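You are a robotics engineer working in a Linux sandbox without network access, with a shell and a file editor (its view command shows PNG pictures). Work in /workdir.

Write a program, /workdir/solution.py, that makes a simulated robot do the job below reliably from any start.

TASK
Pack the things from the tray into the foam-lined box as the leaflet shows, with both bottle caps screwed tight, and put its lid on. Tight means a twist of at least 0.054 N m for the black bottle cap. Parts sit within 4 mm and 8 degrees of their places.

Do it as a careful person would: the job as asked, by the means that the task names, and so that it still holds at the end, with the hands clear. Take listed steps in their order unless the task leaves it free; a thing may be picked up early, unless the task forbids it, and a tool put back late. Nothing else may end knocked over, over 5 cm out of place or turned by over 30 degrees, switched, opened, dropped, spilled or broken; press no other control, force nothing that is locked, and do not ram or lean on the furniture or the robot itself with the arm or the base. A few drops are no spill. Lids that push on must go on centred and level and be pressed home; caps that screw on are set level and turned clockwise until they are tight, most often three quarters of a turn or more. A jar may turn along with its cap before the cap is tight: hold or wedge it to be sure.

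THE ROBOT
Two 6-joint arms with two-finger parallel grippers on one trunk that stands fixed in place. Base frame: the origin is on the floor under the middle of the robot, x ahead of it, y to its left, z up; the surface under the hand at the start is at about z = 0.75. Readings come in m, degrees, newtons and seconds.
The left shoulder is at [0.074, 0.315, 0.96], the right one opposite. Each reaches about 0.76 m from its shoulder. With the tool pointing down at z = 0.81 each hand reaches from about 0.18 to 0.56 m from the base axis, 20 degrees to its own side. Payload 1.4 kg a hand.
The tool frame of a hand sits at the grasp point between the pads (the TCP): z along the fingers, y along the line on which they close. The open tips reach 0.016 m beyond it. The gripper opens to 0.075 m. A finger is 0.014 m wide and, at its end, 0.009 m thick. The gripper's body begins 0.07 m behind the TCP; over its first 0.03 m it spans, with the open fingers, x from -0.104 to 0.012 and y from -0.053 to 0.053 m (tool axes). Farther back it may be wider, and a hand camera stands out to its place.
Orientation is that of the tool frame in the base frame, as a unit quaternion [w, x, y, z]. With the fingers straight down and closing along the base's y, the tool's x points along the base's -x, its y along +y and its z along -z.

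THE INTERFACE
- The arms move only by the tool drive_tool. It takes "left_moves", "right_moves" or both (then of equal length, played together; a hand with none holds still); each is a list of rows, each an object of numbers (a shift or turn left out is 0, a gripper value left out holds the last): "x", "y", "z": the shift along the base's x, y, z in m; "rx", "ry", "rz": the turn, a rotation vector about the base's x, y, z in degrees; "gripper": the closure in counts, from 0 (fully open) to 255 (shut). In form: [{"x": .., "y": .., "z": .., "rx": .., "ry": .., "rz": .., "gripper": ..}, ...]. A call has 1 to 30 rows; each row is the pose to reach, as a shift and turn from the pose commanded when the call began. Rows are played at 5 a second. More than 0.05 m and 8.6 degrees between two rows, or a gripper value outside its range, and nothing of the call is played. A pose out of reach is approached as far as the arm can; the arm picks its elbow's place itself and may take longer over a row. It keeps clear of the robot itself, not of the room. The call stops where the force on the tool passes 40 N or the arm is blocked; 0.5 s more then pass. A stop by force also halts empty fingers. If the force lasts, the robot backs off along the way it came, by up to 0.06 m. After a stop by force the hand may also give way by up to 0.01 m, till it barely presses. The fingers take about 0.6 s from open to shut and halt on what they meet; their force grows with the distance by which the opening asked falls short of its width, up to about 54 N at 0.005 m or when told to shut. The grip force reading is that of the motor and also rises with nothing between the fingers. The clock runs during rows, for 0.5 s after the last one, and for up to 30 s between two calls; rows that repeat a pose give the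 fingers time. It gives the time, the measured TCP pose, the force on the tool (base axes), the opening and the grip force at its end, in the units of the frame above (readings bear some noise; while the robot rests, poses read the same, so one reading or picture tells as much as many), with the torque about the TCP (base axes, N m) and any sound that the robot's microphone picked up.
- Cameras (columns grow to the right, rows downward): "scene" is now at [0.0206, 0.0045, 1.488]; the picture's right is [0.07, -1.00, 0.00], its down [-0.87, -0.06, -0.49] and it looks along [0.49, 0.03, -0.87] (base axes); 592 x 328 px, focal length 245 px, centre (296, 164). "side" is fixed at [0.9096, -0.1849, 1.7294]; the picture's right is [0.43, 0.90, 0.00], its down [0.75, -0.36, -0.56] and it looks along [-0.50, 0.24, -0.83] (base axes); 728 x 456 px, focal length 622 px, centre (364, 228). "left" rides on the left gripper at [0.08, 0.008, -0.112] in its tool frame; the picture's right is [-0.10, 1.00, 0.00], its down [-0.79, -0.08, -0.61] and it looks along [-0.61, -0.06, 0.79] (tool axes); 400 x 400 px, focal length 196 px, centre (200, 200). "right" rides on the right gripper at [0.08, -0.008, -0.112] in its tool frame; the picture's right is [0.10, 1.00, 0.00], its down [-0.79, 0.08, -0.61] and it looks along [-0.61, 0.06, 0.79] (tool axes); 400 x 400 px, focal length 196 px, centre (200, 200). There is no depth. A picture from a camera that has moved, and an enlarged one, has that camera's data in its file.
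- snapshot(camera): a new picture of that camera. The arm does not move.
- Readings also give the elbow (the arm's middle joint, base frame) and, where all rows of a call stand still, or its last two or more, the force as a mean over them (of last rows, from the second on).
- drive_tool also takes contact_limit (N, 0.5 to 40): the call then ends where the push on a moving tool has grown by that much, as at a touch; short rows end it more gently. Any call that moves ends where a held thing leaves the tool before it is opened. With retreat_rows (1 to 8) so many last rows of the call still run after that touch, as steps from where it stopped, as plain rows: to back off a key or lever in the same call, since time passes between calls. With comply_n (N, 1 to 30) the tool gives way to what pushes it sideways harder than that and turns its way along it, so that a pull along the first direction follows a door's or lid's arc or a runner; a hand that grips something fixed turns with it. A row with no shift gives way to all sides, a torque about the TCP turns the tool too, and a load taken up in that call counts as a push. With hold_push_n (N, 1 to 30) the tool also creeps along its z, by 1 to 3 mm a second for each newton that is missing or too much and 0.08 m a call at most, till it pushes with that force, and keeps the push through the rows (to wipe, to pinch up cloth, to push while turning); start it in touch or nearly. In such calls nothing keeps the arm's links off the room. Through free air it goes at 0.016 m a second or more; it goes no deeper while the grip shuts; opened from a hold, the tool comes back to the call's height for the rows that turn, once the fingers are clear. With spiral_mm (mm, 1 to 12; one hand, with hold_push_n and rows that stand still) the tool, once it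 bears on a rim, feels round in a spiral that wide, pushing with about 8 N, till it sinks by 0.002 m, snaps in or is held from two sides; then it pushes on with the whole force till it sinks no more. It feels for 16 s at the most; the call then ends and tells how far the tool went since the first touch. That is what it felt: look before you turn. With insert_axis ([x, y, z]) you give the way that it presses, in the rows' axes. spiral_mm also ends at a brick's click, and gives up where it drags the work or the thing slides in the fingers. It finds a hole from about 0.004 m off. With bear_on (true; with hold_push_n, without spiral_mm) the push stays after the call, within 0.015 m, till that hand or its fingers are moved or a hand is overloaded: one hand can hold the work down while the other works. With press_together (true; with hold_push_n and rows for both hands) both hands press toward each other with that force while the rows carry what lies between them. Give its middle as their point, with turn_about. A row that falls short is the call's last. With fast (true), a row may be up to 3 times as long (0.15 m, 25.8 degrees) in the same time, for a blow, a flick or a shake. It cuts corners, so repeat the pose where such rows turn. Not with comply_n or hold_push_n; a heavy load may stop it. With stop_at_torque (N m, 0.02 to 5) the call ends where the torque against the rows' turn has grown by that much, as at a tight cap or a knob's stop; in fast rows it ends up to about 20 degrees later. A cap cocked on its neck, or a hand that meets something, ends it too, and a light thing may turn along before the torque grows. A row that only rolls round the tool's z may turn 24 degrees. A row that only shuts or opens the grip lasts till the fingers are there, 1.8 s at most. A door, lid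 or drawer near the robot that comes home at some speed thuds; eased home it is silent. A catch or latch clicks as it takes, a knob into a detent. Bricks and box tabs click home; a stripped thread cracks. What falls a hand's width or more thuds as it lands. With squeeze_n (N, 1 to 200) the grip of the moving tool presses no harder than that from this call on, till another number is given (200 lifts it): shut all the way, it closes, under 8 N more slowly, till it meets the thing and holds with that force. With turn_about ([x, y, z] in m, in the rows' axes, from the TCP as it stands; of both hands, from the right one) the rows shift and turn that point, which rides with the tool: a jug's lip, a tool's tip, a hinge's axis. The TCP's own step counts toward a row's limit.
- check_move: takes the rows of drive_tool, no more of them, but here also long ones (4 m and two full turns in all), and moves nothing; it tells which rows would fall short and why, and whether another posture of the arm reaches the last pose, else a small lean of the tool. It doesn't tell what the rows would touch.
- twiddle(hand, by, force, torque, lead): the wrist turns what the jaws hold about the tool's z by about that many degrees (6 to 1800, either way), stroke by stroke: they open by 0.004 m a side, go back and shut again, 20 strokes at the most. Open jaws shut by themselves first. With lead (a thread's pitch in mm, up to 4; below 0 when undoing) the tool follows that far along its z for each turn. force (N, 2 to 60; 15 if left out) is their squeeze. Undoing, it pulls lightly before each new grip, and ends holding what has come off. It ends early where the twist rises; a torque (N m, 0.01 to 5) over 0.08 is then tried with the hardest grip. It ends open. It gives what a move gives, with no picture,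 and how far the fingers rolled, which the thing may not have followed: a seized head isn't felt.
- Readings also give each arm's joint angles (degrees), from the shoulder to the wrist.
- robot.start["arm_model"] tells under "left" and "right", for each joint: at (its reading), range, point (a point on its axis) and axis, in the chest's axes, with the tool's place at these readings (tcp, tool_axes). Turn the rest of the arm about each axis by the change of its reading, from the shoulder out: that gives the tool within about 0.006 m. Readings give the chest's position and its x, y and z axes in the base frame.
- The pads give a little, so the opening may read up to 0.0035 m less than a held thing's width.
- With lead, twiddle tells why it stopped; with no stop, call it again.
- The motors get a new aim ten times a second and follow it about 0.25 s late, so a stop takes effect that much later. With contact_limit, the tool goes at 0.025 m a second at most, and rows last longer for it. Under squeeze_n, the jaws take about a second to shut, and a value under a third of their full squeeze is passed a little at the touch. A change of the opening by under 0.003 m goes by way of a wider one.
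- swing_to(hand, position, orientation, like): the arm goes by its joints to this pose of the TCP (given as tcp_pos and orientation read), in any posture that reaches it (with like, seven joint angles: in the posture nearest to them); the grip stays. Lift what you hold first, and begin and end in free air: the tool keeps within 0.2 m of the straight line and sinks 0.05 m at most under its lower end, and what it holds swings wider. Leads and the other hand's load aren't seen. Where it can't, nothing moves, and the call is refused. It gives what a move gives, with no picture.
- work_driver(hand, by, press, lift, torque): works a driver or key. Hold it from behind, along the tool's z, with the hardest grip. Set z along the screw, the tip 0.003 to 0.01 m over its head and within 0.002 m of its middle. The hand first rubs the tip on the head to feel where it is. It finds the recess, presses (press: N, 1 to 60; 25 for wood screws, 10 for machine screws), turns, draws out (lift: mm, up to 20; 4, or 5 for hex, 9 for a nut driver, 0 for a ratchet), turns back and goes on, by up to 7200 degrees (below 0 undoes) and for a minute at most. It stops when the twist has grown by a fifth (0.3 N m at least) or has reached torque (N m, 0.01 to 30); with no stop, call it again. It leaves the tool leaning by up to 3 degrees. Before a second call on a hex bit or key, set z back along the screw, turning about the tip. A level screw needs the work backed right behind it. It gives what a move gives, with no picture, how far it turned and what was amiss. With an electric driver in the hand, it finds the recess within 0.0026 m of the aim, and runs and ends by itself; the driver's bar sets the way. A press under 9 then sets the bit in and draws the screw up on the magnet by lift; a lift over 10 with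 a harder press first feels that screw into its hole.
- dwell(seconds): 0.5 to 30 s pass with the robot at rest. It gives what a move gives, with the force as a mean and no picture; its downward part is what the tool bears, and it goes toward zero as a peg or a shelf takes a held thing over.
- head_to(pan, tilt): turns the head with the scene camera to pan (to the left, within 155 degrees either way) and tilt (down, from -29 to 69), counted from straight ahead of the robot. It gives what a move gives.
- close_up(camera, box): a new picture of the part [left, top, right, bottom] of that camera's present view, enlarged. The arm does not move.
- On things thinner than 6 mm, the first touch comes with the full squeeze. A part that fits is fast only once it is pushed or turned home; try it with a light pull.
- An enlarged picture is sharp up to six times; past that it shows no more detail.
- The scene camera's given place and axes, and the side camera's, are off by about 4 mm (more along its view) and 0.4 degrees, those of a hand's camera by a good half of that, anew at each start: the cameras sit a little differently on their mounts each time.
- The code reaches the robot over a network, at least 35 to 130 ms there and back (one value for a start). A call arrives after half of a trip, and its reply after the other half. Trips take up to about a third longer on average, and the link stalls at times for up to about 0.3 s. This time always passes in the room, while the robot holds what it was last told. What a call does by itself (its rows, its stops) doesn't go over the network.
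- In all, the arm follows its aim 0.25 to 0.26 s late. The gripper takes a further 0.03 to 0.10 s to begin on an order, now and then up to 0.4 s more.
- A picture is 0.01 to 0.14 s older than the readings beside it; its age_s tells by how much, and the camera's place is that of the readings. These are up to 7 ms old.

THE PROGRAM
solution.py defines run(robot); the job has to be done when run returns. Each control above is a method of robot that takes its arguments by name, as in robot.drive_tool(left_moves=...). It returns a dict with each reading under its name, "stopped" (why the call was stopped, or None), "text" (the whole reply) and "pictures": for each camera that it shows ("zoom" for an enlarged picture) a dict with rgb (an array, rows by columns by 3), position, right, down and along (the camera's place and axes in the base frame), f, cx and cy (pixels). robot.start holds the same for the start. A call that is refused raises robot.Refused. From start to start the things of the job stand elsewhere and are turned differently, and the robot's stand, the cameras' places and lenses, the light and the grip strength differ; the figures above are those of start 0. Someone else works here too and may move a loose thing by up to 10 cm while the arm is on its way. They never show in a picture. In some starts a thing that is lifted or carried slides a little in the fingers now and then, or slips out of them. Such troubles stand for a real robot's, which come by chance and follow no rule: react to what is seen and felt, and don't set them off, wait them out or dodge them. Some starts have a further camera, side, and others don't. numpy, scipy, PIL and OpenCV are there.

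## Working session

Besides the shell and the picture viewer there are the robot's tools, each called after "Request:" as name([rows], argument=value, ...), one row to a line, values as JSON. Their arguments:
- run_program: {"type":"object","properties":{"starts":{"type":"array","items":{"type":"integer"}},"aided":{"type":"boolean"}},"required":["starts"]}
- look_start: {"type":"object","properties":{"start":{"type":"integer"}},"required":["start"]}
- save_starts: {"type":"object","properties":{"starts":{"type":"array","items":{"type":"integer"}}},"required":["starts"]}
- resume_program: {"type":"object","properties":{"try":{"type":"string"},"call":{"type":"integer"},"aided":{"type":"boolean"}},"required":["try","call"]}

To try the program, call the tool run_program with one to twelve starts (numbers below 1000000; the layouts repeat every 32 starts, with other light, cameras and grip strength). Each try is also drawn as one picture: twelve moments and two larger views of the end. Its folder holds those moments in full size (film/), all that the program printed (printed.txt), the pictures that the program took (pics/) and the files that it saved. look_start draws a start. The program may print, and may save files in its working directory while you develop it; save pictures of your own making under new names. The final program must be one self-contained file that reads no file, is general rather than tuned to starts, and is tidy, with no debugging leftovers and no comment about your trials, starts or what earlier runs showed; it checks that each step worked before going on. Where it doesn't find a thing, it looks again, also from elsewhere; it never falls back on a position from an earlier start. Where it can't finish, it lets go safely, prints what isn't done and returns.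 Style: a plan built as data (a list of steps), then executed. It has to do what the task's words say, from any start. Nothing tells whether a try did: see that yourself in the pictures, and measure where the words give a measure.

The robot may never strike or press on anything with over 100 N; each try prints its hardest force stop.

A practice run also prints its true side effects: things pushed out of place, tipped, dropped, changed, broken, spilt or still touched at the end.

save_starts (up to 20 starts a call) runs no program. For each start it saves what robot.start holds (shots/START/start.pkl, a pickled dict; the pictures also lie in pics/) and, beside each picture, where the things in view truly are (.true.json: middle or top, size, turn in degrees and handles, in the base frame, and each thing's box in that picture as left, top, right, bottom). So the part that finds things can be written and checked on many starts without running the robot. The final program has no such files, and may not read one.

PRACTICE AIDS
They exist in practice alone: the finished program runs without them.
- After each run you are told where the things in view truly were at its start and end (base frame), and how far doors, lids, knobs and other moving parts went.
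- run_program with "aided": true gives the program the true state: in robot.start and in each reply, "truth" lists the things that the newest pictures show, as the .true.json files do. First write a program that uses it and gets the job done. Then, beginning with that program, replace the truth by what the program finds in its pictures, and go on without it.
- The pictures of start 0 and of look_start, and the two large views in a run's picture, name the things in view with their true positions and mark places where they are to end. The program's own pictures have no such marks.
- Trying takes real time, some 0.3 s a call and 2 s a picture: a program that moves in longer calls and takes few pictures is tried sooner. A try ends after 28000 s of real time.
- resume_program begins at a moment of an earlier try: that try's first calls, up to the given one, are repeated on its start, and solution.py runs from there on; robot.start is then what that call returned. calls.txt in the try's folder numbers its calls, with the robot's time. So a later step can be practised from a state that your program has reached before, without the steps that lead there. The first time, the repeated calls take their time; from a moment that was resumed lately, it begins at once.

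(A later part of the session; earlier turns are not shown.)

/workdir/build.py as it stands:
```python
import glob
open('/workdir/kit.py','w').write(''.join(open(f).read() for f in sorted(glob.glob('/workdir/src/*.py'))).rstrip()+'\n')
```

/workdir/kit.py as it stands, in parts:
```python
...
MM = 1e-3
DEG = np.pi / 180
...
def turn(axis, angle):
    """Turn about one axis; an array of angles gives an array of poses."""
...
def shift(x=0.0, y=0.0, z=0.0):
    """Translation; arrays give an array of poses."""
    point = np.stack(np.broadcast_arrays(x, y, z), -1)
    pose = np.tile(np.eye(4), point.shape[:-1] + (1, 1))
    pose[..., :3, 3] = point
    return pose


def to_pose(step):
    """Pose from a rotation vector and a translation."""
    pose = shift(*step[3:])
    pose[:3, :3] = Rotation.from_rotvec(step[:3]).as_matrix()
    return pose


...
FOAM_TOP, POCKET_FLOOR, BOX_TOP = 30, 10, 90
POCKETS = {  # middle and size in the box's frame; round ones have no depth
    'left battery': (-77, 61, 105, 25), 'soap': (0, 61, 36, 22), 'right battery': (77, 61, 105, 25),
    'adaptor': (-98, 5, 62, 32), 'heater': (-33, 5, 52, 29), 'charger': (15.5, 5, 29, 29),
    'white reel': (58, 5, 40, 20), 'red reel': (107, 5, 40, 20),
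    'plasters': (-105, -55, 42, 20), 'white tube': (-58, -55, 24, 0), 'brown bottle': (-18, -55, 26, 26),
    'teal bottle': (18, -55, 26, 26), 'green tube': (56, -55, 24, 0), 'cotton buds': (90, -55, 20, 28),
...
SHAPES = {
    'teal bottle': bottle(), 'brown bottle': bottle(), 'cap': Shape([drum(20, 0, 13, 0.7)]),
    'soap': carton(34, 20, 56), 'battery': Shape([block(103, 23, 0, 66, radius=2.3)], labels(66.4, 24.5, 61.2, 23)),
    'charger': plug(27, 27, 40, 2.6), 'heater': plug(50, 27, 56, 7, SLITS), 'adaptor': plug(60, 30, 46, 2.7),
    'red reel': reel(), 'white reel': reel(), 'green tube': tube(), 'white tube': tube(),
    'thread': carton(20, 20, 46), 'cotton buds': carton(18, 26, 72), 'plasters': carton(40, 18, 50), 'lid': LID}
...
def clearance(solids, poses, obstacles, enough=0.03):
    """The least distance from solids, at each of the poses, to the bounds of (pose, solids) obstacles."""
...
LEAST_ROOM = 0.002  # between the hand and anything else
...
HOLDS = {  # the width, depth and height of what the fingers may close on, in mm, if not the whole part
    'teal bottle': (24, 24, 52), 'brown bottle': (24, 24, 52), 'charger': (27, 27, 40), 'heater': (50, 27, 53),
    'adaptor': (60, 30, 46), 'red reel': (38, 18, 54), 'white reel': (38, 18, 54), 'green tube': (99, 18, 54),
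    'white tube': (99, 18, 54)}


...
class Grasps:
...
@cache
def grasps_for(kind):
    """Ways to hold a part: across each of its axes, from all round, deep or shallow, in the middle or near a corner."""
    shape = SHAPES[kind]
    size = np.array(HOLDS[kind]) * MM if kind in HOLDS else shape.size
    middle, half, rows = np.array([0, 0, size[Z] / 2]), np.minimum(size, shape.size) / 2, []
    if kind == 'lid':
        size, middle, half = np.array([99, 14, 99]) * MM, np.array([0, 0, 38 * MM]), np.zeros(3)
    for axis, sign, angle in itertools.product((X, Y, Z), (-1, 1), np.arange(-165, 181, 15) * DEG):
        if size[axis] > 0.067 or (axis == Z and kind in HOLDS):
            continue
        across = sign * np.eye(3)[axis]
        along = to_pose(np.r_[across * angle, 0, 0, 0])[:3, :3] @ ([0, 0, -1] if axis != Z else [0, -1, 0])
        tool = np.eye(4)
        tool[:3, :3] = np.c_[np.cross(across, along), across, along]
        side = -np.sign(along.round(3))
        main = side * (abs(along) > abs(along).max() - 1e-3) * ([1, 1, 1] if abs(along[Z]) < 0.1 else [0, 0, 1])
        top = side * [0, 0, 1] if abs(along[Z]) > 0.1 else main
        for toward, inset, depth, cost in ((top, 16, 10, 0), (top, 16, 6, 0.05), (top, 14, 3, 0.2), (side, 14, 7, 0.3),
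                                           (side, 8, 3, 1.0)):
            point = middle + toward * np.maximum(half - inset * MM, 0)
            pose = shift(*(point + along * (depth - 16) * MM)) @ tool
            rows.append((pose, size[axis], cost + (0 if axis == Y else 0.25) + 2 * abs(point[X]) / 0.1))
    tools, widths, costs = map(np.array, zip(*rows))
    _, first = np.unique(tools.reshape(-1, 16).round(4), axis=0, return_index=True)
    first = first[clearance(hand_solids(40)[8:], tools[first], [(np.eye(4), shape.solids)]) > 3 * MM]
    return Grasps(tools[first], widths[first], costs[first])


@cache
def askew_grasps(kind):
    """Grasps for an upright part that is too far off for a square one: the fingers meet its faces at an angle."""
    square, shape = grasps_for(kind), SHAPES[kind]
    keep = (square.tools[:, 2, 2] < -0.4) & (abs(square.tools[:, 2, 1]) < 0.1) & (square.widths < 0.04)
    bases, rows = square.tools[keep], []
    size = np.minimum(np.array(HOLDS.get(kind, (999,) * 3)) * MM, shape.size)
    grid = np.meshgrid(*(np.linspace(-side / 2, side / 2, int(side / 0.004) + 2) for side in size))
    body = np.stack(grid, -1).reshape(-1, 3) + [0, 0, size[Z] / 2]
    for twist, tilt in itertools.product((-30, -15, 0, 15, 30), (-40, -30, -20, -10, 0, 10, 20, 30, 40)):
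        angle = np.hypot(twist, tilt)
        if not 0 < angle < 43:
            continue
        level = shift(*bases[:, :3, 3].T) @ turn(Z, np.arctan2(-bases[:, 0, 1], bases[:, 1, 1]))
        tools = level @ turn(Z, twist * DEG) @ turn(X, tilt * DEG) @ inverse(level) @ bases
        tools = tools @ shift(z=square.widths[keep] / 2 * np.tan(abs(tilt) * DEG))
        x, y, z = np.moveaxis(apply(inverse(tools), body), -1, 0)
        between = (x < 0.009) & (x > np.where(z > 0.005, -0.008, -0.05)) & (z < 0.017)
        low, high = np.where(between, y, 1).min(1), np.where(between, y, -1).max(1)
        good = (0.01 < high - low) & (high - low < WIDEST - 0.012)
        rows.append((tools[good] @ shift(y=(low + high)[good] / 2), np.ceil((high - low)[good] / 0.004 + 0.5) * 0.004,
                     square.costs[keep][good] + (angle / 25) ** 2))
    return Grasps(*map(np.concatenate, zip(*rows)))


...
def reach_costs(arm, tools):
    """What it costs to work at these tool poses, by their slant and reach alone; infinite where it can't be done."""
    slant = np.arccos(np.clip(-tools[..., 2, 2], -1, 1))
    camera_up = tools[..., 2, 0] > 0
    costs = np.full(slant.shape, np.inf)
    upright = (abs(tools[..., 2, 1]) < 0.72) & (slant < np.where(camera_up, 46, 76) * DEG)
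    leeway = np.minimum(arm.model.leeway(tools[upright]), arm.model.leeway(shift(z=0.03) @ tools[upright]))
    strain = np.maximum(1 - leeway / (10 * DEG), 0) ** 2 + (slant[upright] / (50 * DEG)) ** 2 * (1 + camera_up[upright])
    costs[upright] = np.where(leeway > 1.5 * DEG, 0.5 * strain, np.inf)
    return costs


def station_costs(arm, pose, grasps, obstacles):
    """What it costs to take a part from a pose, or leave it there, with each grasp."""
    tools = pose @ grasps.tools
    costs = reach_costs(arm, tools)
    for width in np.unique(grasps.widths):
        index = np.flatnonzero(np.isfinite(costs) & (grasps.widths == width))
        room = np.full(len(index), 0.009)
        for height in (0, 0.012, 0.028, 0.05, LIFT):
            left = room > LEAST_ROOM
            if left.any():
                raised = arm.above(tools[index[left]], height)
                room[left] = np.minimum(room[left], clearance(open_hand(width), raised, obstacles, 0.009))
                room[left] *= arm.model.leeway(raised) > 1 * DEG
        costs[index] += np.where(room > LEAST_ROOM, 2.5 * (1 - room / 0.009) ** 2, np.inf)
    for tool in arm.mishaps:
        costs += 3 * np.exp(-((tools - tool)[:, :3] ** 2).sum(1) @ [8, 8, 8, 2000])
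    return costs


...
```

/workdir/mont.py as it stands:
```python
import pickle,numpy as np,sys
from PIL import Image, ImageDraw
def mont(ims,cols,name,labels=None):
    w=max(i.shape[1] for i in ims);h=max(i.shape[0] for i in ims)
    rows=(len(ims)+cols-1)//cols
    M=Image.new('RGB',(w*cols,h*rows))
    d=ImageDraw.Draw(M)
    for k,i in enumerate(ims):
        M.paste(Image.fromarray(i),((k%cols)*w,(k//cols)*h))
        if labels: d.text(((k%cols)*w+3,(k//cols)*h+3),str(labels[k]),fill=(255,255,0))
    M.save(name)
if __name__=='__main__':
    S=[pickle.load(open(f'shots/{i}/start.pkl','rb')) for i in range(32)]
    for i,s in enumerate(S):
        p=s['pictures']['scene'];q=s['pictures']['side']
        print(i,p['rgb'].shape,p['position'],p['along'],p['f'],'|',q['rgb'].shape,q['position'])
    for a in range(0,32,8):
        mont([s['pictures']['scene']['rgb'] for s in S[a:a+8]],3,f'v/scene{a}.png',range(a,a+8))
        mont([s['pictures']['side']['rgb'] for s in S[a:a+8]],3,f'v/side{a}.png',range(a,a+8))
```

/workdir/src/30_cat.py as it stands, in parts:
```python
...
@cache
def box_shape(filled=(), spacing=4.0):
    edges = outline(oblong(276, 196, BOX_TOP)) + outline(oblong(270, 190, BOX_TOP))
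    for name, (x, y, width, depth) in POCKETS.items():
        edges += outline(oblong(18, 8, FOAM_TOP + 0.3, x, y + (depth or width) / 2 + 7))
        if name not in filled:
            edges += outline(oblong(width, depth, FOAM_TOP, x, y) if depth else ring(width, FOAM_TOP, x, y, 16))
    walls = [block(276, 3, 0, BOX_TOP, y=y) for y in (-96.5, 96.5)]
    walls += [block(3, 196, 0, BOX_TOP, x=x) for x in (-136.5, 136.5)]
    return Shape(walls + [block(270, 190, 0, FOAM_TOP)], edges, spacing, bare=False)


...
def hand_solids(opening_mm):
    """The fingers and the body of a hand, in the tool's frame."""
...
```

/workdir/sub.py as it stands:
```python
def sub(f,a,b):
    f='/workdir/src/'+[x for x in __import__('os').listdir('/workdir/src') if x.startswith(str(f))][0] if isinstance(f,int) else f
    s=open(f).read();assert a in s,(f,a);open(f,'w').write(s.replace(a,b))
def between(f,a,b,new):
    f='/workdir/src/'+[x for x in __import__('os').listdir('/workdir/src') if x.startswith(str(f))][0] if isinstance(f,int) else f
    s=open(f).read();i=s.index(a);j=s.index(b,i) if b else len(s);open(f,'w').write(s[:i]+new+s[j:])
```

```bash
cd /workdir; cat src/75_work.py; cat t22.py; cat t20.py; cat sf.py rr.py sub.py dev.py
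```

```text
# ---------------------------------------------------------------- the work

SQUEEZE = 30  # N
POCKET_DEPTH = (FOAM_TOP - POCKET_FLOOR) * MM


def kind_for(place):
    return 'battery' if 'battery' in place else place


class Job(Bench):
    def seats(self, place):
        """The poses at which a part may be let go in its place, and what each costs."""
        x, y, *_ = POCKETS[place]
        poses = [shift(x * MM, y * MM, POCKET_FLOOR * MM + drop) @ turn(Z, yaw) for drop in (0, 0.007) for yaw in (0, np.pi)]
        return self.box @ np.array(poses), np.array([0, 0, 0.4, 0.4])

    def rests(self, part, keep_free):
        others = [other.body for other in self.parts if other is not part] + [(self.box, BOX.solids), *keep_free]
        others += [*self.fixed[1:], (self.lid, LID.solids[1:])]
        upright = part.pose[2, 2] > 0.7
        on_tray = resting_places(part.shape, self.tray @ shift(z=0.004), (0.157, 0.137), others, upright)
        on_lid = resting_places(part.shape, self.lid @ shift(z=0.028), (0.13, 0.09), others, upright)
        return np.concatenate([on_tray[0], on_lid[0]]), np.r_[on_tray[1], on_lid[1] + 0.8]

    def plan(self, part, place, without=(), keep_free=()):
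        """The next carry of a part toward its place or, if a hand holds it, the rest of this carry."""
        arms, grasps, obstacles = list(self.arms.values()), grasps_for(part.kind), self.obstacles(part, *without)
        holder = next((arm for arm in arms if arm.part is part), None)
        if holder:
            grasps = Grasps(np.concatenate([grasps.tools, [inverse(holder.held)]]), np.r_[grasps.widths, holder.opening],
                            np.r_[grasps.costs, 3])
            take = np.concatenate([np.r_[np.full(len(grasps.costs) - 1, np.inf), -3 if arm is holder else np.inf] for arm in arms])
        else:
            take = np.concatenate([station_costs(arm, part.pose, grasps, obstacles) for arm in arms])
        ends, prices = self.seats(place)
        leave = np.array([np.concatenate([station_costs(arm, end, grasps, obstacles) + price + 0.8 * self.blind(arm, end, grasps)
                                          for arm in arms]) for end, price in zip(ends, prices)])
        leg = first_leg(arms, grasps, take, leave, ends, lambda: self.rests(part, keep_free), obstacles, not keep_free)
        cost = leg.cost if leg else np.inf
        if not holder and part.pose[2, 2] > 0.95 and take.min() > 0.7:
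            askew = askew_grasps(part.kind)
            for arm in arms:
                costs = station_costs(arm, part.pose, askew, obstacles) + askew.costs + 2.5 * CARRY_COST + leave.min()
                if costs.min() < cost:
                    cost, best = costs.min(), costs.argmin()
                    leg = Leg(arm, askew.tools[best], askew.widths[best], None, False, cost)
        return leg

    def blind(self, arm, end, grasps):
        """For each grasp, whether a wall of the box would hide the place from the hand's camera."""
        mouth = inverse(self.box) @ shift(z=POCKET_DEPTH) @ end
        return hidden((mouth @ grasps.tools @ arm.model.mount)[:, :3, 3], mouth[:3, 3], self.box_shape.solids[:4], 0)

    def choose(self, places):
        """The next carry for one of the places: its part, its place and its leg."""
        for place in places:
            options = [(part, place, self.plan(part, place)) for part in self.loose(kind_for(place))]
            options = [option for option in options if option[2]]
            if options:
                return min(options, key=lambda option: option[2].cost)
        for place in places:
            for part in self.loose(kind_for(place)):
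                option = self.clear_way(part, place)
                if option:
                    return option
        raise Trouble(f'no way was found to pack the {places[0]}')

    def loose(self, kind=None):
        return [part for part in self.parts if not part.place and kind in (None, part.kind)]

    def clear_way(self, part, place):
        """A carry that takes away one of the loose parts that keep the hand from this one."""
        near = sorted(set(self.loose()) - {part}, key=lambda other: np.linalg.norm(other.pose[:3, 3] - part.pose[:3, 3]))
        for without in [*([other] for other in near[:6]), *itertools.combinations(near[:5], 2), near]:
            leg = self.plan(part, place, without)
            if leg is None:
                continue
            hand = [(leg.arm.above(part.pose @ leg.grasp, height), open_hand(leg.width)) for height in (0, 0.03)]
            for other in without:
                if clearance(other.shape.solids, other.pose, hand)[0] < 0.006:
                    home = next(name for name in POCKETS if kind_for(name) == other.kind and not self.filled(name))
                    aside = self.plan(other, home, keep_free=hand)
                    if aside:
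                        return other, home, aside
        return None

    def filled(self, place):
        return any(part.place == place for part in self.parts)

    def pack(self, *places):
        for _ in range(10 * len(places)):
            waiting = [place for place in places if not self.filled(place)]
            if not waiting:
                return
            self.carry(*self.choose(waiting))

    def carry(self, part, place, leg):
        arm = self.call(leg.arm)
        t = part.pose @ leg.grasp
        LOG(place, arm.side, 'final' if leg.final else 'askew' if leg.end is None else 'rest', 'cost %.1f slant %.0f tilt %.0f' % (leg.cost, np.arccos(np.clip(-t[2, 2], -1, 1)) / DEG, np.arcsin(t[2, 1]) / DEG), leg.grasp[:3, 3] / MM, leg.grasp[:3, 1])
        self.pick(arm, part, leg)
        arrived = False
        for _ in range(5):
            if not self.still_fits(arm, leg):
                leg, arrived = self.plan(part, place), False
                if leg is None:
                    raise Trouble(f'there is no place to put the {part.kind}')
                LOG(' replanned', leg.final, leg.cost)
            if arrived:
                break
            arm.travel(arm.above(leg.end @ inverse(arm.held), LIFT), self.surroundings(part))
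            arm.settle(arm.above(leg.end @ inverse(arm.held), LIFT), 0.004)
            part.pose, before = arm.tool @ arm.held, self.box
            view = arm.look(np.vstack([part.corners, leg.end[:3, 3]]), 0.07)
            self.check_hold(arm, view)
            if leg.final:
                self.check_box(view, leg.end, spread(0.5, (4, 4, 2)))
                leg.end = self.box @ inverse(before) @ leg.end
            arrived = True
        if leg.final:
            self.insert(arm, place, inverse(self.box) @ leg.end)
        else:
            self.set_down(arm, leg.end)

    def still_fits(self, arm, leg):
        """Whether the part can be left at the leg's end as it now sits in the fingers."""
        hold = Grasps(inverse(arm.held)[None], np.array([arm.opening]), np.zeros(1))
        return leg.end is not None and station_costs(arm, leg.end, hold, self.obstacles(arm.part))[0] < np.inf

    def pick(self, arm, part, leg):
        arm.travel(arm.above(part.pose @ leg.grasp, LIFT), self.surroundings(), leg.width + 2 * FINGER_GAP)
        self.sight(arm, part, spread((0.3, 0.3, 3), (4, 4, 1)), 0.02)
        arm.column(part.pose @ leg.grasp, 0.03)
        arm.settle(arm.above(part.pose @ leg.grasp, 0.03), 0.002)
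        self.sight(arm, part, spread((0.3, 0.3, 1), (1, 1, 0.7)))
        tool = part.pose @ leg.grasp
        arm.column(tool, 0, 0.01, gain=0)
        LOG(' down', D(tool, arm.tool), arm.force)
        if gap(tool, arm.tool)[0] > 0.005 or not arm.settle(tool, 0.0015):
            arm.mishaps.append(tool)
            raise Trouble(f'the fingers did not get round the {part.kind}')
        self.sight(arm, part, spread(0.3, 0.5))
        loose = inverse(arm.tool) @ part.pose
        arm.grip(0, SQUEEZE)
        LOG(' grip', arm.opening, leg.width, D(tool, arm.tool), arm.force)
        if arm.opening < 0.008:
            arm.mishaps.append(tool)
            raise Lost(f'the fingers missed the {part.kind}')
        arm.part, arm.held = part, squared(loose, part.shape, 1)
        arm.taken = [squared(loose, part.shape, share) for share in ((1, 0.7, 0.4, 0) if leg.end is None else (1,))]
        tool = arm.tool
        arm.column(tool, 0.02, 0.01)
        arm.column(tool, LIFT)
        arm.settle(arm.above(tool, LIFT), 0.004)
        self.check_hold(arm, arm.look(apply(arm.tool @ arm.held, part.shape.corners), 0.02))
        LOG(' opening', arm.opening)

    def check_hold(self, arm, view):
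        """Brings up to date how a part sits in the fingers."""
        part, walls = arm.part, [(self.box, self.box_shape.solids[:4])]
        if arm.opening < 0.008:
            raise Lost(f'the {part.kind} has slipped out of the fingers')

        def near(held, turns, shifts):
            return fit(part.shape, arm.tool @ held, [view], lever(inverse(held)) @ spread(turns, shifts), walls)

        if len(arm.taken) > 1:
            fits = [near(held, 3, 2) for held in arm.taken]
            LOG(' askew', [(round(f.support, 2), D(arm.taken[0], inverse(arm.tool) @ f.pose)) for f in fits], D(arm.taken[0], arm.taken[-1]))
            arm.taken = [inverse(arm.tool) @ max(fits, key=lambda found: found.support).pose]
        found, slid = near(arm.taken[0], 0.8, 0.7), near(arm.taken[0], (1, 6, 1), (4, 0.7, 4))
        LOG(' hold', round(found.support, 2), round(slid.support, 2), found.count, D(arm.taken[0], inverse(arm.tool) @ found.pose), D(arm.taken[0], inverse(arm.tool) @ slid.pose))
        if slid.support > found.support + 0.07:
            found, arm.taken = slid, [inverse(arm.tool) @ slid.pose]
        SHOW(view, part.shape, found.pose)
        part.pose, arm.held = found.pose, inverse(arm.tool) @ found.pose

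    def insert(self, arm, place, seat):
        part = arm.part
        mouth = seat.copy()
        mouth[2, 3] = FOAM_TOP * MM

        def hover(height):
            arm.column(self.box @ mouth @ inverse(arm.held), height)
            arm.settle(arm.above(self.box @ mouth @ inverse(arm.held), height), 0.0006 + 0.1 * height)

        def measure():
            part.pose = arm.tool @ arm.held
            view = arm.look(np.vstack([part.corners, apply(self.box @ mouth, part.shape.corners[::2])]), 0.03)
            self.check_hold(arm, view)
            self.check_box(view, self.box @ mouth, spread(0.3, 1.5))
            LOG(' at', D(self.box @ mouth, part.pose))

        hover(0.012)
        for nudge in [(0, 0), (0, 0), (1, 0), (-1, 0), (0, 1), (0, -1)]:
            measure()
            hover(0.003)
            arm.column(self.box @ seat @ shift(*np.array(nudge) * MM) @ inverse(arm.held), 0, 0.006, gain=0)
            LOG(' in', D(self.box @ mouth, arm.tool @ arm.held), arm.force)
            if (inverse(self.box @ mouth) @ arm.tool @ arm.held)[2, 3] < -0.006:
                break
            arm.column(self.box @ mouth @ inverse(arm.held), 0.005, gain=0)
        else:
            arm.mishaps.append(self.box @ seat @ inverse(arm.held))
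            raise Trouble(f'the {part.kind} does not go into its pocket')
        self.release(arm)
        part.pose = self.box @ mouth @ shift(z=-POCKET_DEPTH)
        view = self.sight(arm, part, spread(1.5, (1, 1, 2)), 0.03)
        self.check_box(view, part.pose, spread(0.3, 1.5))
        LOG(' seated', D(self.box @ mouth @ shift(z=-POCKET_DEPTH), part.pose))
        part.pose, part.place = self.box @ mouth @ shift(z=-POCKET_DEPTH), place

    def release(self, arm):
        tool = arm.tool
        arm.grip(arm.opening + 2 * FINGER_GAP + 1 * MM)
        arm.part = None
        arm.column(tool, 0.025, 0.01)
        arm.column(tool, LIFT)
        arm.settle(arm.above(tool, LIFT), 0.004)

    def set_down(self, arm, pose):
        part, tool = arm.part, pose @ inverse(arm.held)
        arm.column(tool, 0.008)
        arm.settle(arm.above(tool, 0.008), 0.0015)
        arm.column(tool, -0.004, 0.004, gain=0)
        LOG(' set down', D(pose, arm.tool @ arm.held), arm.force)
        self.release(arm)
        part.pose = pose
        self.sight(arm, part, spread((0.3, 0.3, 3), (3, 3, 1)), 0.02)


def LOG(*words):
    pass


def SHOW(*words):
    pass


def D(a, b):
    step = to_step(inverse(a) @ b)
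    return '[%.1f %.1f %.1f | %.1f %.1f %.1f]' % (*step[3:] / MM, *step[:3] / DEG)


def TEXT(text):
    return [line for line in text.split('\n') if not line.startswith(('left_', 'right_', 'chest', 't:', 'right joints', 'left joints'))]
from t20 import *
FIT=pickle.load(open('fitted.pkl','rb'))
def mksearch(job,vs):
    xs,ys=np.meshgrid(np.arange(-.22,.33,SEARCH_CELL),np.arange(-.19,.31,SEARCH_CELL))
    g=apply(job.tray,np.dstack([xs,ys,.004*((abs(xs)<.17)&(abs(ys)<.15))]))
    g[...,2]=.75+.004*((abs(xs)<.17)&(abs(ys)<.15))
    P=g[(abs(xs)<.16)&(abs(ys)<.14)][::7]
    grey=np.median(np.concatenate([sample(tones(v),v.project(P)[None])[0][v.sees(P)] for v in vs]),0)
    S=Search(vs,grey,g);S.exclude(job.box,BOX.solids);return S
if __name__=='__main__':
  for run in RUNS[int(sys.argv[1])::2]:
    job,vs=dataset(run);t0=time.process_time();S=mksearch(job,vs);o=[];got=[]
    for kind in COLOURS:
      for c in range(2 if kind in('cap','battery') else 1):
        r=S.best(kind,False);m,p,_,_,cnt=r[0]
        far=[x[0] for x in r if np.linalg.norm(x[1][:3,3]-p[:3,3])>.015]
        e=min([(np.linalg.norm(q[:3,3]-p[:3,3])*1e3,abs((yaw_of(q)-yaw_of(p))/DEG+45)%90-45 if kind in('thread','charger') or 'bottle' in kind else ((yaw_of(q)-yaw_of(p))/DEG+90)%180-90) for k,q in FIT[run] if k==kind] or [(0,0)])
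        o.append('%s %.2f%s%s'%(kind[:1]+kind.split()[-1][:3],m,('/%.2f'%max(far) if far and max(far)>.55 else '')+('#%d'%cnt if cnt else ''),'' if e[0]<3.5 and abs(e[1]+45)%90-45<7 else ' !!%.0f,%.0f'%e))
        S.exclude(p,SHAPES[kind].solids);got.append((kind,p))
    print(run[4:],'%.0fs'%(time.process_time()-t0),' '.join(o),flush=True);pickle.dump(got,open(f'runs/{run}/got.pkl','wb'))
from dev import *
import harness
RUNS=[d for d in sorted(os.listdir('runs')) if d[:3] in('015','016')]
def dataset(run):
    job=harness.load(f'runs/{run}/job0.pkl',None);T=pickle.load(open(f'runs/{run}/truth.pkl','rb'))
    parts=harness.truthparts(T);tb=standing(*T[0]['centre'][:2],.75,T[0]['yaw']*DEG);M=job.box@inverse(tb)
    if M[0,0]<0: M=job.box@turn(Z,np.pi)@inverse(tb)
    for p in parts: p.pose=M@p.pose
    job.parts=parts
    return job,views(run,tags=['survey'])
if __name__=='__main__':
    out={};S={}
    for run in RUNS:
        job,vs=dataset(run)
        for it in range(2):
          for p in job.parts:
            lev=lever(inverse(p.pose)@shift(*p.pose[:3,3]))
            f=fit(p.shape,p.pose,vs,lev@spread((.1,.1,2),(3,3,1) if it==0 else 1),job.obstacles(p),tries=2);p.pose=f.pose
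            if it: S.setdefault(p.kind,[]).append(f.support)
        out[run]=[(p.kind,p.pose) for p in job.parts]
    pickle.dump(out,open('fitted.pkl','wb'))
    for k in S: print(k,np.sort(S[k]).round(2))
"""sf.py run n0 n1 [size]: the program's pictures with their fits drawn in"""
from dev import *
run=sys.argv[1];run=[d for d in sorted(os.listdir('runs')) if d.startswith(run)][0]
ns=set()
for a in sys.argv[2].split(','):
    a=list(map(int,a.split('-')));ns|=set(range(a[0],a[-1]+1))
size=int(sys.argv[3]) if len(sys.argv)>3 else 400
F=loadall(f'runs/{run}/fits.pkl');ims=[];lab=[];B=box_shape()
for v in views(run,ns=ns):
    k=size/v.rgb.shape[1];im=cv2.resize(v.rgb,(size,size),interpolation=cv2.INTER_AREA if k<1 else cv2.INTER_CUBIC)
    for n,kind,pose in F:
        if n==v.n:
            sh=B if kind=='box' else SHAPES[kind];p,a,w=visible_edges(sh,pose,v)
            for u in (v.project(apply(pose,p)) if len(p) else []):
                x,y=((u+.5)*k).astype(int);im[y:y+1+(size>450),x:x+1+(size>450)]=(0,255,255) if kind=='box' else (255,255,0)
    ims.append(im);lab.append(f'{v.n} {v.tag}')
mont(ims,min(len(ims),1600//size),'v/a.png',lab)
"""rr.py run n0 n1: calls with the joints' trailing"""
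from dev import *
run=[d for d in sorted(os.listdir('runs')) if d.startswith(sys.argv[1])][0];n0,n1=map(int,sys.argv[2:4])
rec=loadall(f'runs/{run}/rec.pkl');aim={s:inverse(SHOULDER[s])@read_pose(rec[0][3],s) for s in SHOULDER};side='left';prev=rec[0][3]
for n,name,k,r in rec[1:]:
    x=''
    if 't' not in r: continue
    for s in SHOULDER:
        if s+'_moves' in k:
            side=s;w=k[s+'_moves'][-1];p=aim[s].copy();p[:3,:3]=Rotation.from_rotvec([w['rx'],w['ry'],w['rz']],degrees=True).as_matrix()@p[:3,:3];p[:3,3]+=[w['x'],w['y'],w['z']];aim[s]=p
            x='rows %d dz %.1f %s'%(len(k[s+'_moves']),w['z']*1e3,{a:b for a,b in k.items() if 'moves' not in a} or '')
            if r['stopped'] or 'hold_push_n' in k: aim[s]=inverse(SHOULDER[s])@read_pose(r,s)
    if n0<=n<=n1:
        q=read_joints(r,side)
        print(n,name[:5],'%.1f'%(r['t']-prev['t']),side[0],'q',(q/DEG).round(0).astype(int),'lag',((backward(aim[side])-q)/DEG).round(1),'mm',((forward(q)-aim[side])[:3,3]/MM).round(1),'F',r[side+'_ft_force'],x,' '.join(TEXT(r['text']))[:110] if name!='close_up' else '')
    prev=r
def sub(f,a,b):
    f='/workdir/src/'+[x for x in __import__('os').listdir('/workdir/src') if x.startswith(str(f))][0] if isinstance(f,int) else f
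    s=open(f).read();assert a in s,(f,a);open(f,'w').write(s.replace(a,b))
def between(f,a,b,new):
    f='/workdir/src/'+[x for x in __import__('os').listdir('/workdir/src') if x.startswith(str(f))][0] if isinstance(f,int) else f
    s=open(f).read();i=s.index(a);j=s.index(b,i) if b else len(s);open(f,'w').write(s[:i]+new+s[j:])
import os;os.environ["OPENBLAS_NUM_THREADS"]="1"
import sys,pickle,time,json
sys.path.insert(0,'/workdir')
from kit import *
from mont import mont
from truth import truth
np.set_printoptions(precision=3,suppress=True,linewidth=200)
def draw(view,things,scale=2,blockers=(),img=None,col=(255,255,0)):
    im=cv2.resize(view.rgb,None,fx=scale,fy=scale,interpolation=cv2.INTER_CUBIC) if img is None else img
    for sh,po in things:
        p,a,rim=visible_edges(sh,po,view,blockers)
        for u,r in zip(view.project(apply(po,p)) if len(p) else [],rim):
            x,y=(u+.5)*scale
            im[int(y),int(x)]=col if r>.5 else (255,0,255)
    return im
def desc(p): return np.r_[p[:3,3]*1000,yaw_of(p)/DEG,np.arccos(min(1,p[2,2]))/DEG].round(1)
def rectv(v,o,ex,ey,w,h,res,grid=None):
    i,j=np.meshgrid(np.arange(w)-w/2+.5,np.arange(h)-h/2+.5)
    P=np.array(o)+i[...,None]*res*np.array(ex)+j[...,None]*res*np.array(ey)
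    uv=v.project(P).astype(np.float32);im=cv2.remap(v.rgb,uv[...,0],uv[...,1],cv2.INTER_CUBIC)
    if grid:
        g=grid/res
        for a in np.arange(-int(w/2/g),int(w/2/g)+1):
            for b in np.arange(-int(h/2/g),int(h/2/g)+1):
                x,y=int(w/2+a*g),int(h/2+b*g)
                im[max(y-1,0):y+1,max(x-1,0):x+1]=(255,0,0) if a==0 or b==0 else (0,255,255)
    return im
def tri(obs):
    A=0;b=0;R=[]
    for v,u in obs:
        d=v.pose[:3,:3]@unit(np.r_[(np.array(u)-v.centre)/v.focal,1]);P=np.eye(3)-np.outer(d,d);A=A+P;b=b+P@v.pose[:3,3];R.append((P,v.pose[:3,3]))
    x=np.linalg.solve(A,b);return x,[round(np.linalg.norm(P@(x-c))*1e3,1) for P,c in R]
def shapefit(make,x0,views,sig,blockers=(),widths=(4,3,2,1.5,1,1,.7,.7),rimonly=False):
    x=np.array(x0,float);sig=np.array(sig,float)
    for w in widths:
        sh,po=make(x);per=[make(x+1e-3*e) for e in np.eye(len(x))];J=[];r=[];W=[]
        for v in views:
            eye=(inverse(po)@v.pose)[:3,3];P,idx,rim=sh.contour(eye);idx=idx[v.sees(apply(po,P[idx]),blockers)]
            if rimonly: idx=idx[rim[idx]]
            if len(idx): idx=idx[~hidden(P[idx],eye,sh.solids,-.3*MM)]
            if len(idx)<3: continue
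            px,n,_=edge_geometry(P[idx],sh.along[idx],po,v)
            sc=v.focal/np.linalg.norm(eye)/1000;wp=max(.6,w*sc*.4)
            _,o,s=match_edges(P[idx],sh.along[idx],rim[idx],po,v,wp)[:3]
            cols=[]
            for s2,p2 in per:
                Q=s2.contour((inverse(p2)@v.pose)[:3,3])[0]
                j=np.argmin(((P[idx][:,None]-Q[None])**2).sum(2)+1e-6*(1-abs(sh.along[idx]@s2.along.T)),1)
                cols.append(np.clip(((v.project(apply(p2,Q[j]))-px)*n).sum(1)/1e-3/wp,-200,200))
            J.append(np.array(cols).T);r.append(o);W.append(s)
        J,r,W=map(np.concatenate,(J,r,W));d=0*x
        for _ in range(3):
            ww=W/(1+(r-J@d)**2)**2;H=J.T*ww@J+np.diag(sig**-2);d=np.linalg.solve(H,J.T*ww@r-(x-x0)/sig**2)
        x=x+d
    return x,np.sqrt(np.diag(inverse(H))),ww.mean()
def loadall(f):
    out=[]
    with open(f,'rb') as h:
        while True:
            try: out.append(pickle.load(h))
            except EOFError: return out
import glob
from PIL import Image
def views(run,tags=None,side=None,ns=None):
    want=ns
    rec=loadall(f'/workdir/runs/{run}/rec.pkl');files=sorted(f for f in glob.glob(f'/workdir/runs/{run}/pics/*.png') if '/000_' not in f)
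    ns=[n for n,name,k,r in rec[1:] for c in (r.get('pictures') or {})];F=dict(zip(ns,files));out=[]
    for d in loadall(f'/workdir/runs/{run}/views.pkl'):
        if (tags is None or d['tag'] in tags) and side in (None,d['side']) and (want is None or d['n'] in want):
            v=View(dict(rgb=np.array(Image.open(F.get(d['n']) or F[d['n']-1]).convert('RGB')),f=d['f'],cx=d['c'][0]+.5,cy=d['c'][1]+.5),d['pose'],[(d['tool'],hand_solids(round(d['opening']/MM))[:10])])
            v.d=d;v.tag=d['tag'];v.n=d['n'];out.append(v)
    return out
KIND={'brown bath':'brown bottle','teal mouth':'teal bottle','blue trave':'battery','pink soap ':'soap','black trav':'adaptor','white mat ':'heater','orange cub':'charger','white cabl':'white reel','red cable ':'red reel','white show':'white tube','green hand':'green tube','yellow pla':'plasters','purple cot':'cotton buds','beige thre':'thread'}
def truthposes(T):
    out=[]
    for t in T:
        k=KIND.get(t['name'][:10])
        if k is None: continue
        if t['tilt']>45: out.append((k,standing(*t['centre'][:2],t['foot_top_z'][0],t['yaw']*DEG)@postures(SHAPES[k])[1]))
        else: out.append((k,standing(*t['centre'][:2],t['foot_top_z'][0],t['yaw']*DEG)))
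    return out
class Fake:
    def __init__(s,start): s.start=start
    def snapshot(s,camera): return s.start
```

View /workdir/start0/pics/000_side.png

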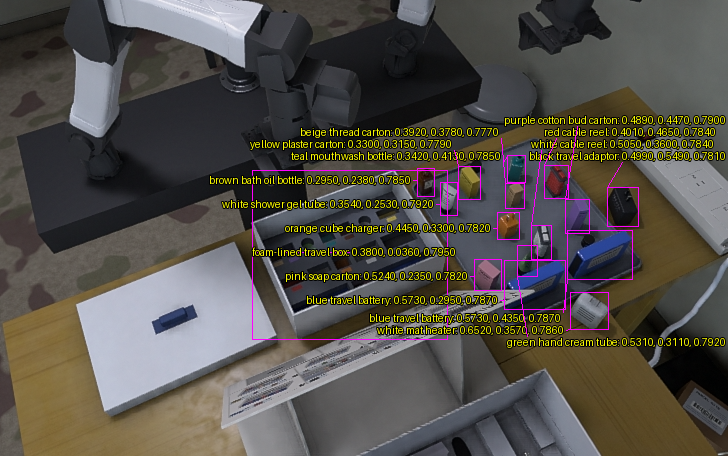

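```bash
cd /workdir; ls runs; cat solution.py; ls runs/016_start*/ | head -30; cat t17.py
```

```text
002_start1
004_start7
005_start7
006_start1
006_start6
006_start7
007_start12
007_start21
008_start12
009_start12
009_start17
009_start4
010_start17
010_start4
011_start17
012_start17
013_start17
014_start17
015_start17
015_start2
015_start4
015_start5
016_start32
016_start35
016_start38
016_start39
016_start41
016_start43
016_start48
016_start52
016_start61
016_start62
import sys
sys.path.insert(0,'/workdir')
from harness import *
def run(robot):
    R,LOG=setup(robot);T=robot.start['truth'];pickle.dump(T,open('truth.pkl','wb'))
    try:
        job=Job(R);job.find_furniture()
        R.tag='calL';job.calibrate('left');R.tag='survey';job.survey()
        save(job,'job0.pkl')
    except Exception:
        LOG(traceback.format_exc());print(traceback.format_exc()[-300:])
runs/016_start32/:
calls.txt
film
film.png
got.pkl
job0.pkl
log.txt
pics
printed.txt
rec.pkl
solution.py
truth.pkl
views.pkl

runs/016_start35/:
calls.txt
film
film.png
got.pkl
job0.pkl
log.txt
pics
printed.txt
rec.pkl
solution.py
truth.pkl
views.pkl

runs/016_start38/:
calls.txt
from dev import *
from harness import truthparts
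ORDER=[['teal bottle','brown bottle'],['soap','left battery','right battery'],['charger','adaptor','heater'],['red reel','white reel'],['green tube','white tube'],['thread','plasters','cotton buds']]
def mkjob(i):
    s=pickle.load(open(f'shots/{i}/start.pkl','rb'));job=Job(Fake(s));job.find_furniture();T=truth(i);b=[t for t in T if 'box' in t['name']][0]
    job.box=standing(*b['centre'][:2],.75,b['yaw']*DEG);job.parts=truthparts(T);return job
def sim(job,order=ORDER):
    o=[];n=0
    for step in order:
        for it in range(30):
            wait=[p for p in step if not job.filled(p)]
            if not wait: break
            try: part,place,leg=job.choose(wait)
            except Trouble:
                place=wait[0];p=job.loose(kind_for(place))[0];d=p.pose[:2,3]-SHOULDER['left'][:2,3];goal=job.seats(place)[0][0];g=grasps_for(p.kind);O=job.obstacles(p)
                c=lambda pose,O,g=g:''.join(' %d'%np.isfinite(station_costs(a,pose,g,O)).sum() for a in job.arms.values())
                o.append('!!%s(take%s/free%s/askew%s/leave%s; d %.2f)'%(place,c(p.pose,O),c(p.pose,job.fixed),c(p.pose,job.fixed,askew_grasps(p.kind)),c(goal,O),np.hypot(*d)));p.pose=goal;p.place=place;continue
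            tag='';n+=1;cost=leg.cost
            if leg.end is None:
                a=leg.arm;a.part=part;a.held=squared(inverse(leg.grasp),part.shape,.5);a.opening=leg.width-.006;leg=job.plan(part,place);a.part=None;tag='~'
                if leg is None: o.append('!!noplace '+place);part.pose=job.seats(place)[0][0];part.place=place;continue
            if place not in step: tag+='aside'
            if not leg.final: tag+='>lid' if leg.end[2,3]>.775 and leg.end[1,3]<job.box[1,3] else '>'
            if tag or cost>4.5: o.append('%s%s%s%.0f'%(place[:1]+place.split()[-1][:4],leg.arm.side[0].upper(),tag,cost))
            part.pose=leg.end
            if leg.final: part.place=place;part.pose=job.seats(place)[0][0]
        else: o.append('!!loop')
    return n,' '.join(o)
if __name__=='__main__':
  for i in map(int,sys.argv[1:]):
    job=mkjob(i);t0=time.process_time();n,o=sim(job)
    print(i,'%.0fs'%(time.process_time()-t0),n,o,flush=True)
```

```bash
cd /workdir; cp -r src src_v1; cat > e1.py <<'EOF'
from sub import *
# ---- catalogue: places
sub(30,'''@cache
def box_shape(''','''@dataclass(frozen=True)
class Place:
    """Where a part goes in the box's frame, with the heights of its foot as it enters and once it is in."""
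    kind: str
    x: float
    y: float
    mouth: float
    floor: float


PLACES = {name: Place(name.removeprefix('left ').removeprefix('right '), *np.array([x, y, FOAM_TOP, POCKET_FLOOR]) * MM)
          for name, (x, y, *_) in POCKETS.items()}
PLACES |= {f'{colour} cap': Place('cap', *np.array([*POCKETS[f'{colour} bottle'][:2], 73, 66]) * MM)
           for colour in ('teal', 'brown')}
PLACES['lid'] = Place('lid', 0, 0, BOX_TOP * MM, 65 * MM)


@cache
def box_shape(''')
# ---- grasps
between(60,'''@cache
def grasps_for''','''@cache
def askew_grasps''','''@cache
def grasps_for(kind):
    """Ways to hold a part: across each of its axes, from all round, deep or shallow, in the middle or near a corner."""
    shape = SHAPES[kind]
    size = np.array(HOLDS[kind]) * MM if kind in HOLDS else shape.size
    middle, half, rows = np.array([0, 0, size[Z] / 2]), np.minimum(size, shape.size) / 2, []
    if kind == 'lid':
        middle[Z] = shape.size[Z] - half[Z]
    for axis, sign, angle in itertools.product((X, Y, Z), (-1, 1), np.arange(-165, 181, 15) * DEG):
        if size[axis] > 0.067 or (axis == Z and kind in HOLDS):
            continue
        across = sign * np.eye(3)[axis]
        along = to_pose(np.r_[across * angle, 0, 0, 0])[:3, :3] @ ([0, 0, -1] if axis != Z else [0, -1, 0])
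        tool = np.eye(4)
        tool[:3, :3] = np.c_[np.cross(across, along), across, along]
        side = -np.sign(along.round(3))
        main = side * (abs(along) > abs(along).max() - 1e-3) * ([1, 1, 1] if abs(along[Z]) < 0.1 else [0, 0, 1])
        top = side * [0, 0, 1] if abs(along[Z]) > 0.1 else main
        styles = [(top, 16, 10, 0), (top, 16, 6, 0.05), (top, 14, 3, 0.2), (side, 14, 7, 0.3), (side, 8, 3, 1.0)]
        for toward, inset, depth, cost in LOW_STYLES.get(kind, styles):
            point = middle + toward * np.maximum(half - inset * MM, 0)
            pose = shift(*(point + along * (depth - 16) * MM)) @ tool
            rows.append((pose, size[axis], cost + (0 if axis == Y else 0.25) + 2 * abs(point[X]) / 0.1))
    if kind == 'cap':
        rows = [(turn(Z, yaw) @ pose, width, cost) for pose, width, cost in rows for yaw in np.arange(0, 180, 15) * DEG
                if abs(pose[Y, Y]) > 0.9 and pose[Z, Z] < -0.4]
    tools, widths, costs = map(np.array, zip(*rows))
    _, first = np.unique(tools.reshape(-1, 16).round(4), axis=0, return_index=True)
    hand, body = (hand_solids(24), shape.solids[:1]) if kind == 'lid' else (hand_solids(40)[8:], shape.solids)
    first = first[clearance(hand, tools[first], [(np.eye(4), body)]) > 3 * MM]
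    return Grasps(tools[first], widths[first], costs[first])


''')
sub(60,"""    'white tube': (99, 18, 54)}
""","""    'white tube': (99, 18, 54), 'lid': (44, 14, 18)}
LOW_STYLES = {'cap': [(0, 0, 3, 0), (0, 0, 1, 0.3)], 'lid': [(0, 0, 5, 0), (0, 0, 2, 0.3)]}
""")
sub(60,'''    strain = np.maximum(1 - leeway / (10 * DEG), 0) ** 2 + (slant[upright] / (50 * DEG)) ** 2 * (1 + camera_up[upright])
''','''    strain = 3 * np.maximum(1 - leeway / (10 * DEG), 0) ** 2 + (slant[upright] / (50 * DEG)) ** 2 * (1 + camera_up[upright])
''')
sub(60,'def station_costs(arm, pose, grasps, obstacles):','def station_costs(arm, pose, grasps, obstacles, least=LEAST_ROOM):')
sub(60,'left = room > LEAST_ROOM','left = room > least')
sub(60,'np.where(room > LEAST_ROOM, 2.5','np.where(room > least, 2.5')
EOF
python e1.py && python build.py && python -c "
from dev import *
for k in ('cap','lid','soap'):
    g=grasps_for(k);print(k,len(g.tools),np.unique((np.arccos(-g.tools[:,2,2].clip(-1,1))*np.sign(g.tools[:,2,0]+1e-9)/DEG).round()),np.unique(g.widths))
print(PLACES)
"; cat truth.py; sed -n 1,12p runs/015_start17/log.txt; cat runs/015_start17/calls.txt | head -5
```

```text
cap 432 [-60. -45. -30. -15.   0.  15.  30.  45.  60.] [0.02]
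lid 20 [-30. -15.   0.  15.] [0.014 0.044]
soap 720 [-165. -150. -135. -120. -105.  -90.  -75.  -60.  -45.  -30.  -15.    0.   15.   30.   45.   60.   75.   90.  105.  120.  135.  150.  165.  180.] [0.02  0.034 0.056]
{'left battery': Place(kind='battery', x=np.float64(-0.077), y=np.float64(0.061), mouth=np.float64(0.03), floor=np.float64(0.01)), 'soap': Place(kind='soap', x=np.float64(0.0), y=np.float64(0.061), mouth=np.float64(0.03), floor=np.float64(0.01)), 'right battery': Place(kind='battery', x=np.float64(0.077), y=np.float64(0.061), mouth=np.float64(0.03), floor=np.float64(0.01)), 'adaptor': Place(kind='adaptor', x=np.float64(-0.098), y=np.float64(0.005), mouth=np.float64(0.03), floor=np.float64(0.01)), 'heater': Place(kind='heater', x=np.float64(-0.033), y=np.float64(0.005), mouth=np.float64(0.03), floor=np.float64(0.01)), 'charger': Place(kind='charger', x=np.float64(0.0155), y=np.float64(0.005), mouth=np.float64(0.03), floor=np.float64(0.01)), 'white reel': Place(kind='white reel', x=np.float64(0.058), y=np.float64(0.005), mouth=np.float64(0.03), floor=np.float64(0.01)), 'red reel': Place(kind='red reel', x=np.float64(0.107), y=np.float64(0.005), mouth=np.float64(0.03), floor=np.float64(0.01)), 'plasters': Place(kind='plasters', x=np.float64(-0.105), y=np.float64(-0.055), mouth=np.float64(0.03), floor=np.float64(0.01)), 'white tube': Place(kind='white tube', x=np.float64(-0.058), y=np.float64(-0.055), mouth=np.float64(0.03), floor=np.float64(0.01)), 'brown bottle': Place(kind='brown bottle', x=np.float64(-0.018000000000000002), y=np.float64(-0.055), mouth=np.float64(0.03), floor=np.float64(0.01)), 'teal bottle': Place(kind='teal bottle', x=np.float64(0.018000000000000002), y=np.float64(-0.055), mouth=np.float64(0.03), floor=np.float64(0.01)), 'green tube': Place(kind='green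 tube', x=np.float64(0.056), y=np.float64(-0.055), mouth=np.float64(0.03), floor=np.float64(0.01)), 'cotton buds': Place(kind='cotton buds', x=np.float64(0.09), y=np.float64(-0.055), mouth=np.float64(0.03), floor=np.float64(0.01)), 'thread': Place(kind='thread', x=np.float64(0.11900000000000001), y=np.float64(-0.055), mouth=np.float64(0.03), floor=np.float64(0.01)), 'teal cap': Place(kind='cap', x=np.float64(0.018000000000000002), y=np.float64(-0.055), mouth=np.float64(0.073), floor=np.float64(0.066)), 'brown cap': Place(kind='cap', x=np.float64(-0.018000000000000002), y=np.float64(-0.055), mouth=np.float64(0.073), floor=np.float64(0.066)), 'lid': Place(kind='lid', x=0, y=0, mouth=0.09, floor=0.065)}
import json,glob
def truth(i):
    T={}
    for f in glob.glob(f'/workdir/shots/{i}/pics/*.true.json'):
        for t in json.load(open(f))['things']:
            T[(t['name'],tuple(t['centre']))]=t
    return [t for k,t in sorted(T.items())]
[67 58s 8c] cal right [0.7 0.8 0.9 0.4 0.6 0.4 0.2 0.5 0.5 0.6]
[83 77s 10c] lid 0.9 798 [-1.2 3.2 -0.6 | 0.0 0.0 0.2]
[136 131s 16c] cal left [0.8 0.5 0.5 0.5 0.4 0.5 0.6 0.4 0.6 0.5]
[200 204s 20c] tray 0.89 433 [3.2 3.3 3.3 | 0.1 0.0 0.2]
[200 204s 21c] teal bottle left final cost 2.3 slant 0 tilt 0 [ 0.  0. 46.] [1. 0. 0.]
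[207 210s 21c]  sight 0.73 181 [1.3 -3.3 -0.6 | -0.0 -0.2 0.4]
[213 214s 21c]  sight 0.66 169 [0.4 0.1 0.0 | 0.0 -0.2 0.4]
[214 216s 21c]  down [-0.9 -1.6 -1.8 | -0.2 -0.6 0.3] [0.2 0.2 0.5]
[217 217s 21c]  sight 0.71 178 [0.4 0.2 -0.2 | -0.0 0.1 -0.1]
[218 219s 21c]  grip 0.0229 0.024 [0.1 0.8 -0.5 | -0.0 0.1 -0.1] [-2.  -1.2 -0.1]
[221 222s 21c]  hold 0.64 0.67 161 [0.1 -0.9 -0.1 | -0.7 -0.1 -0.2] [0.1 -2.0 -2.6 | -0.3 0.2 -0.3]
[221 222s 21c]  opening 0.0229
1 0.1 s snapshot
2 3.8 s drive_tool
3 5.9 s drive_tool
4 6.0 s snapshot
5 6.8 s drive_tool
```

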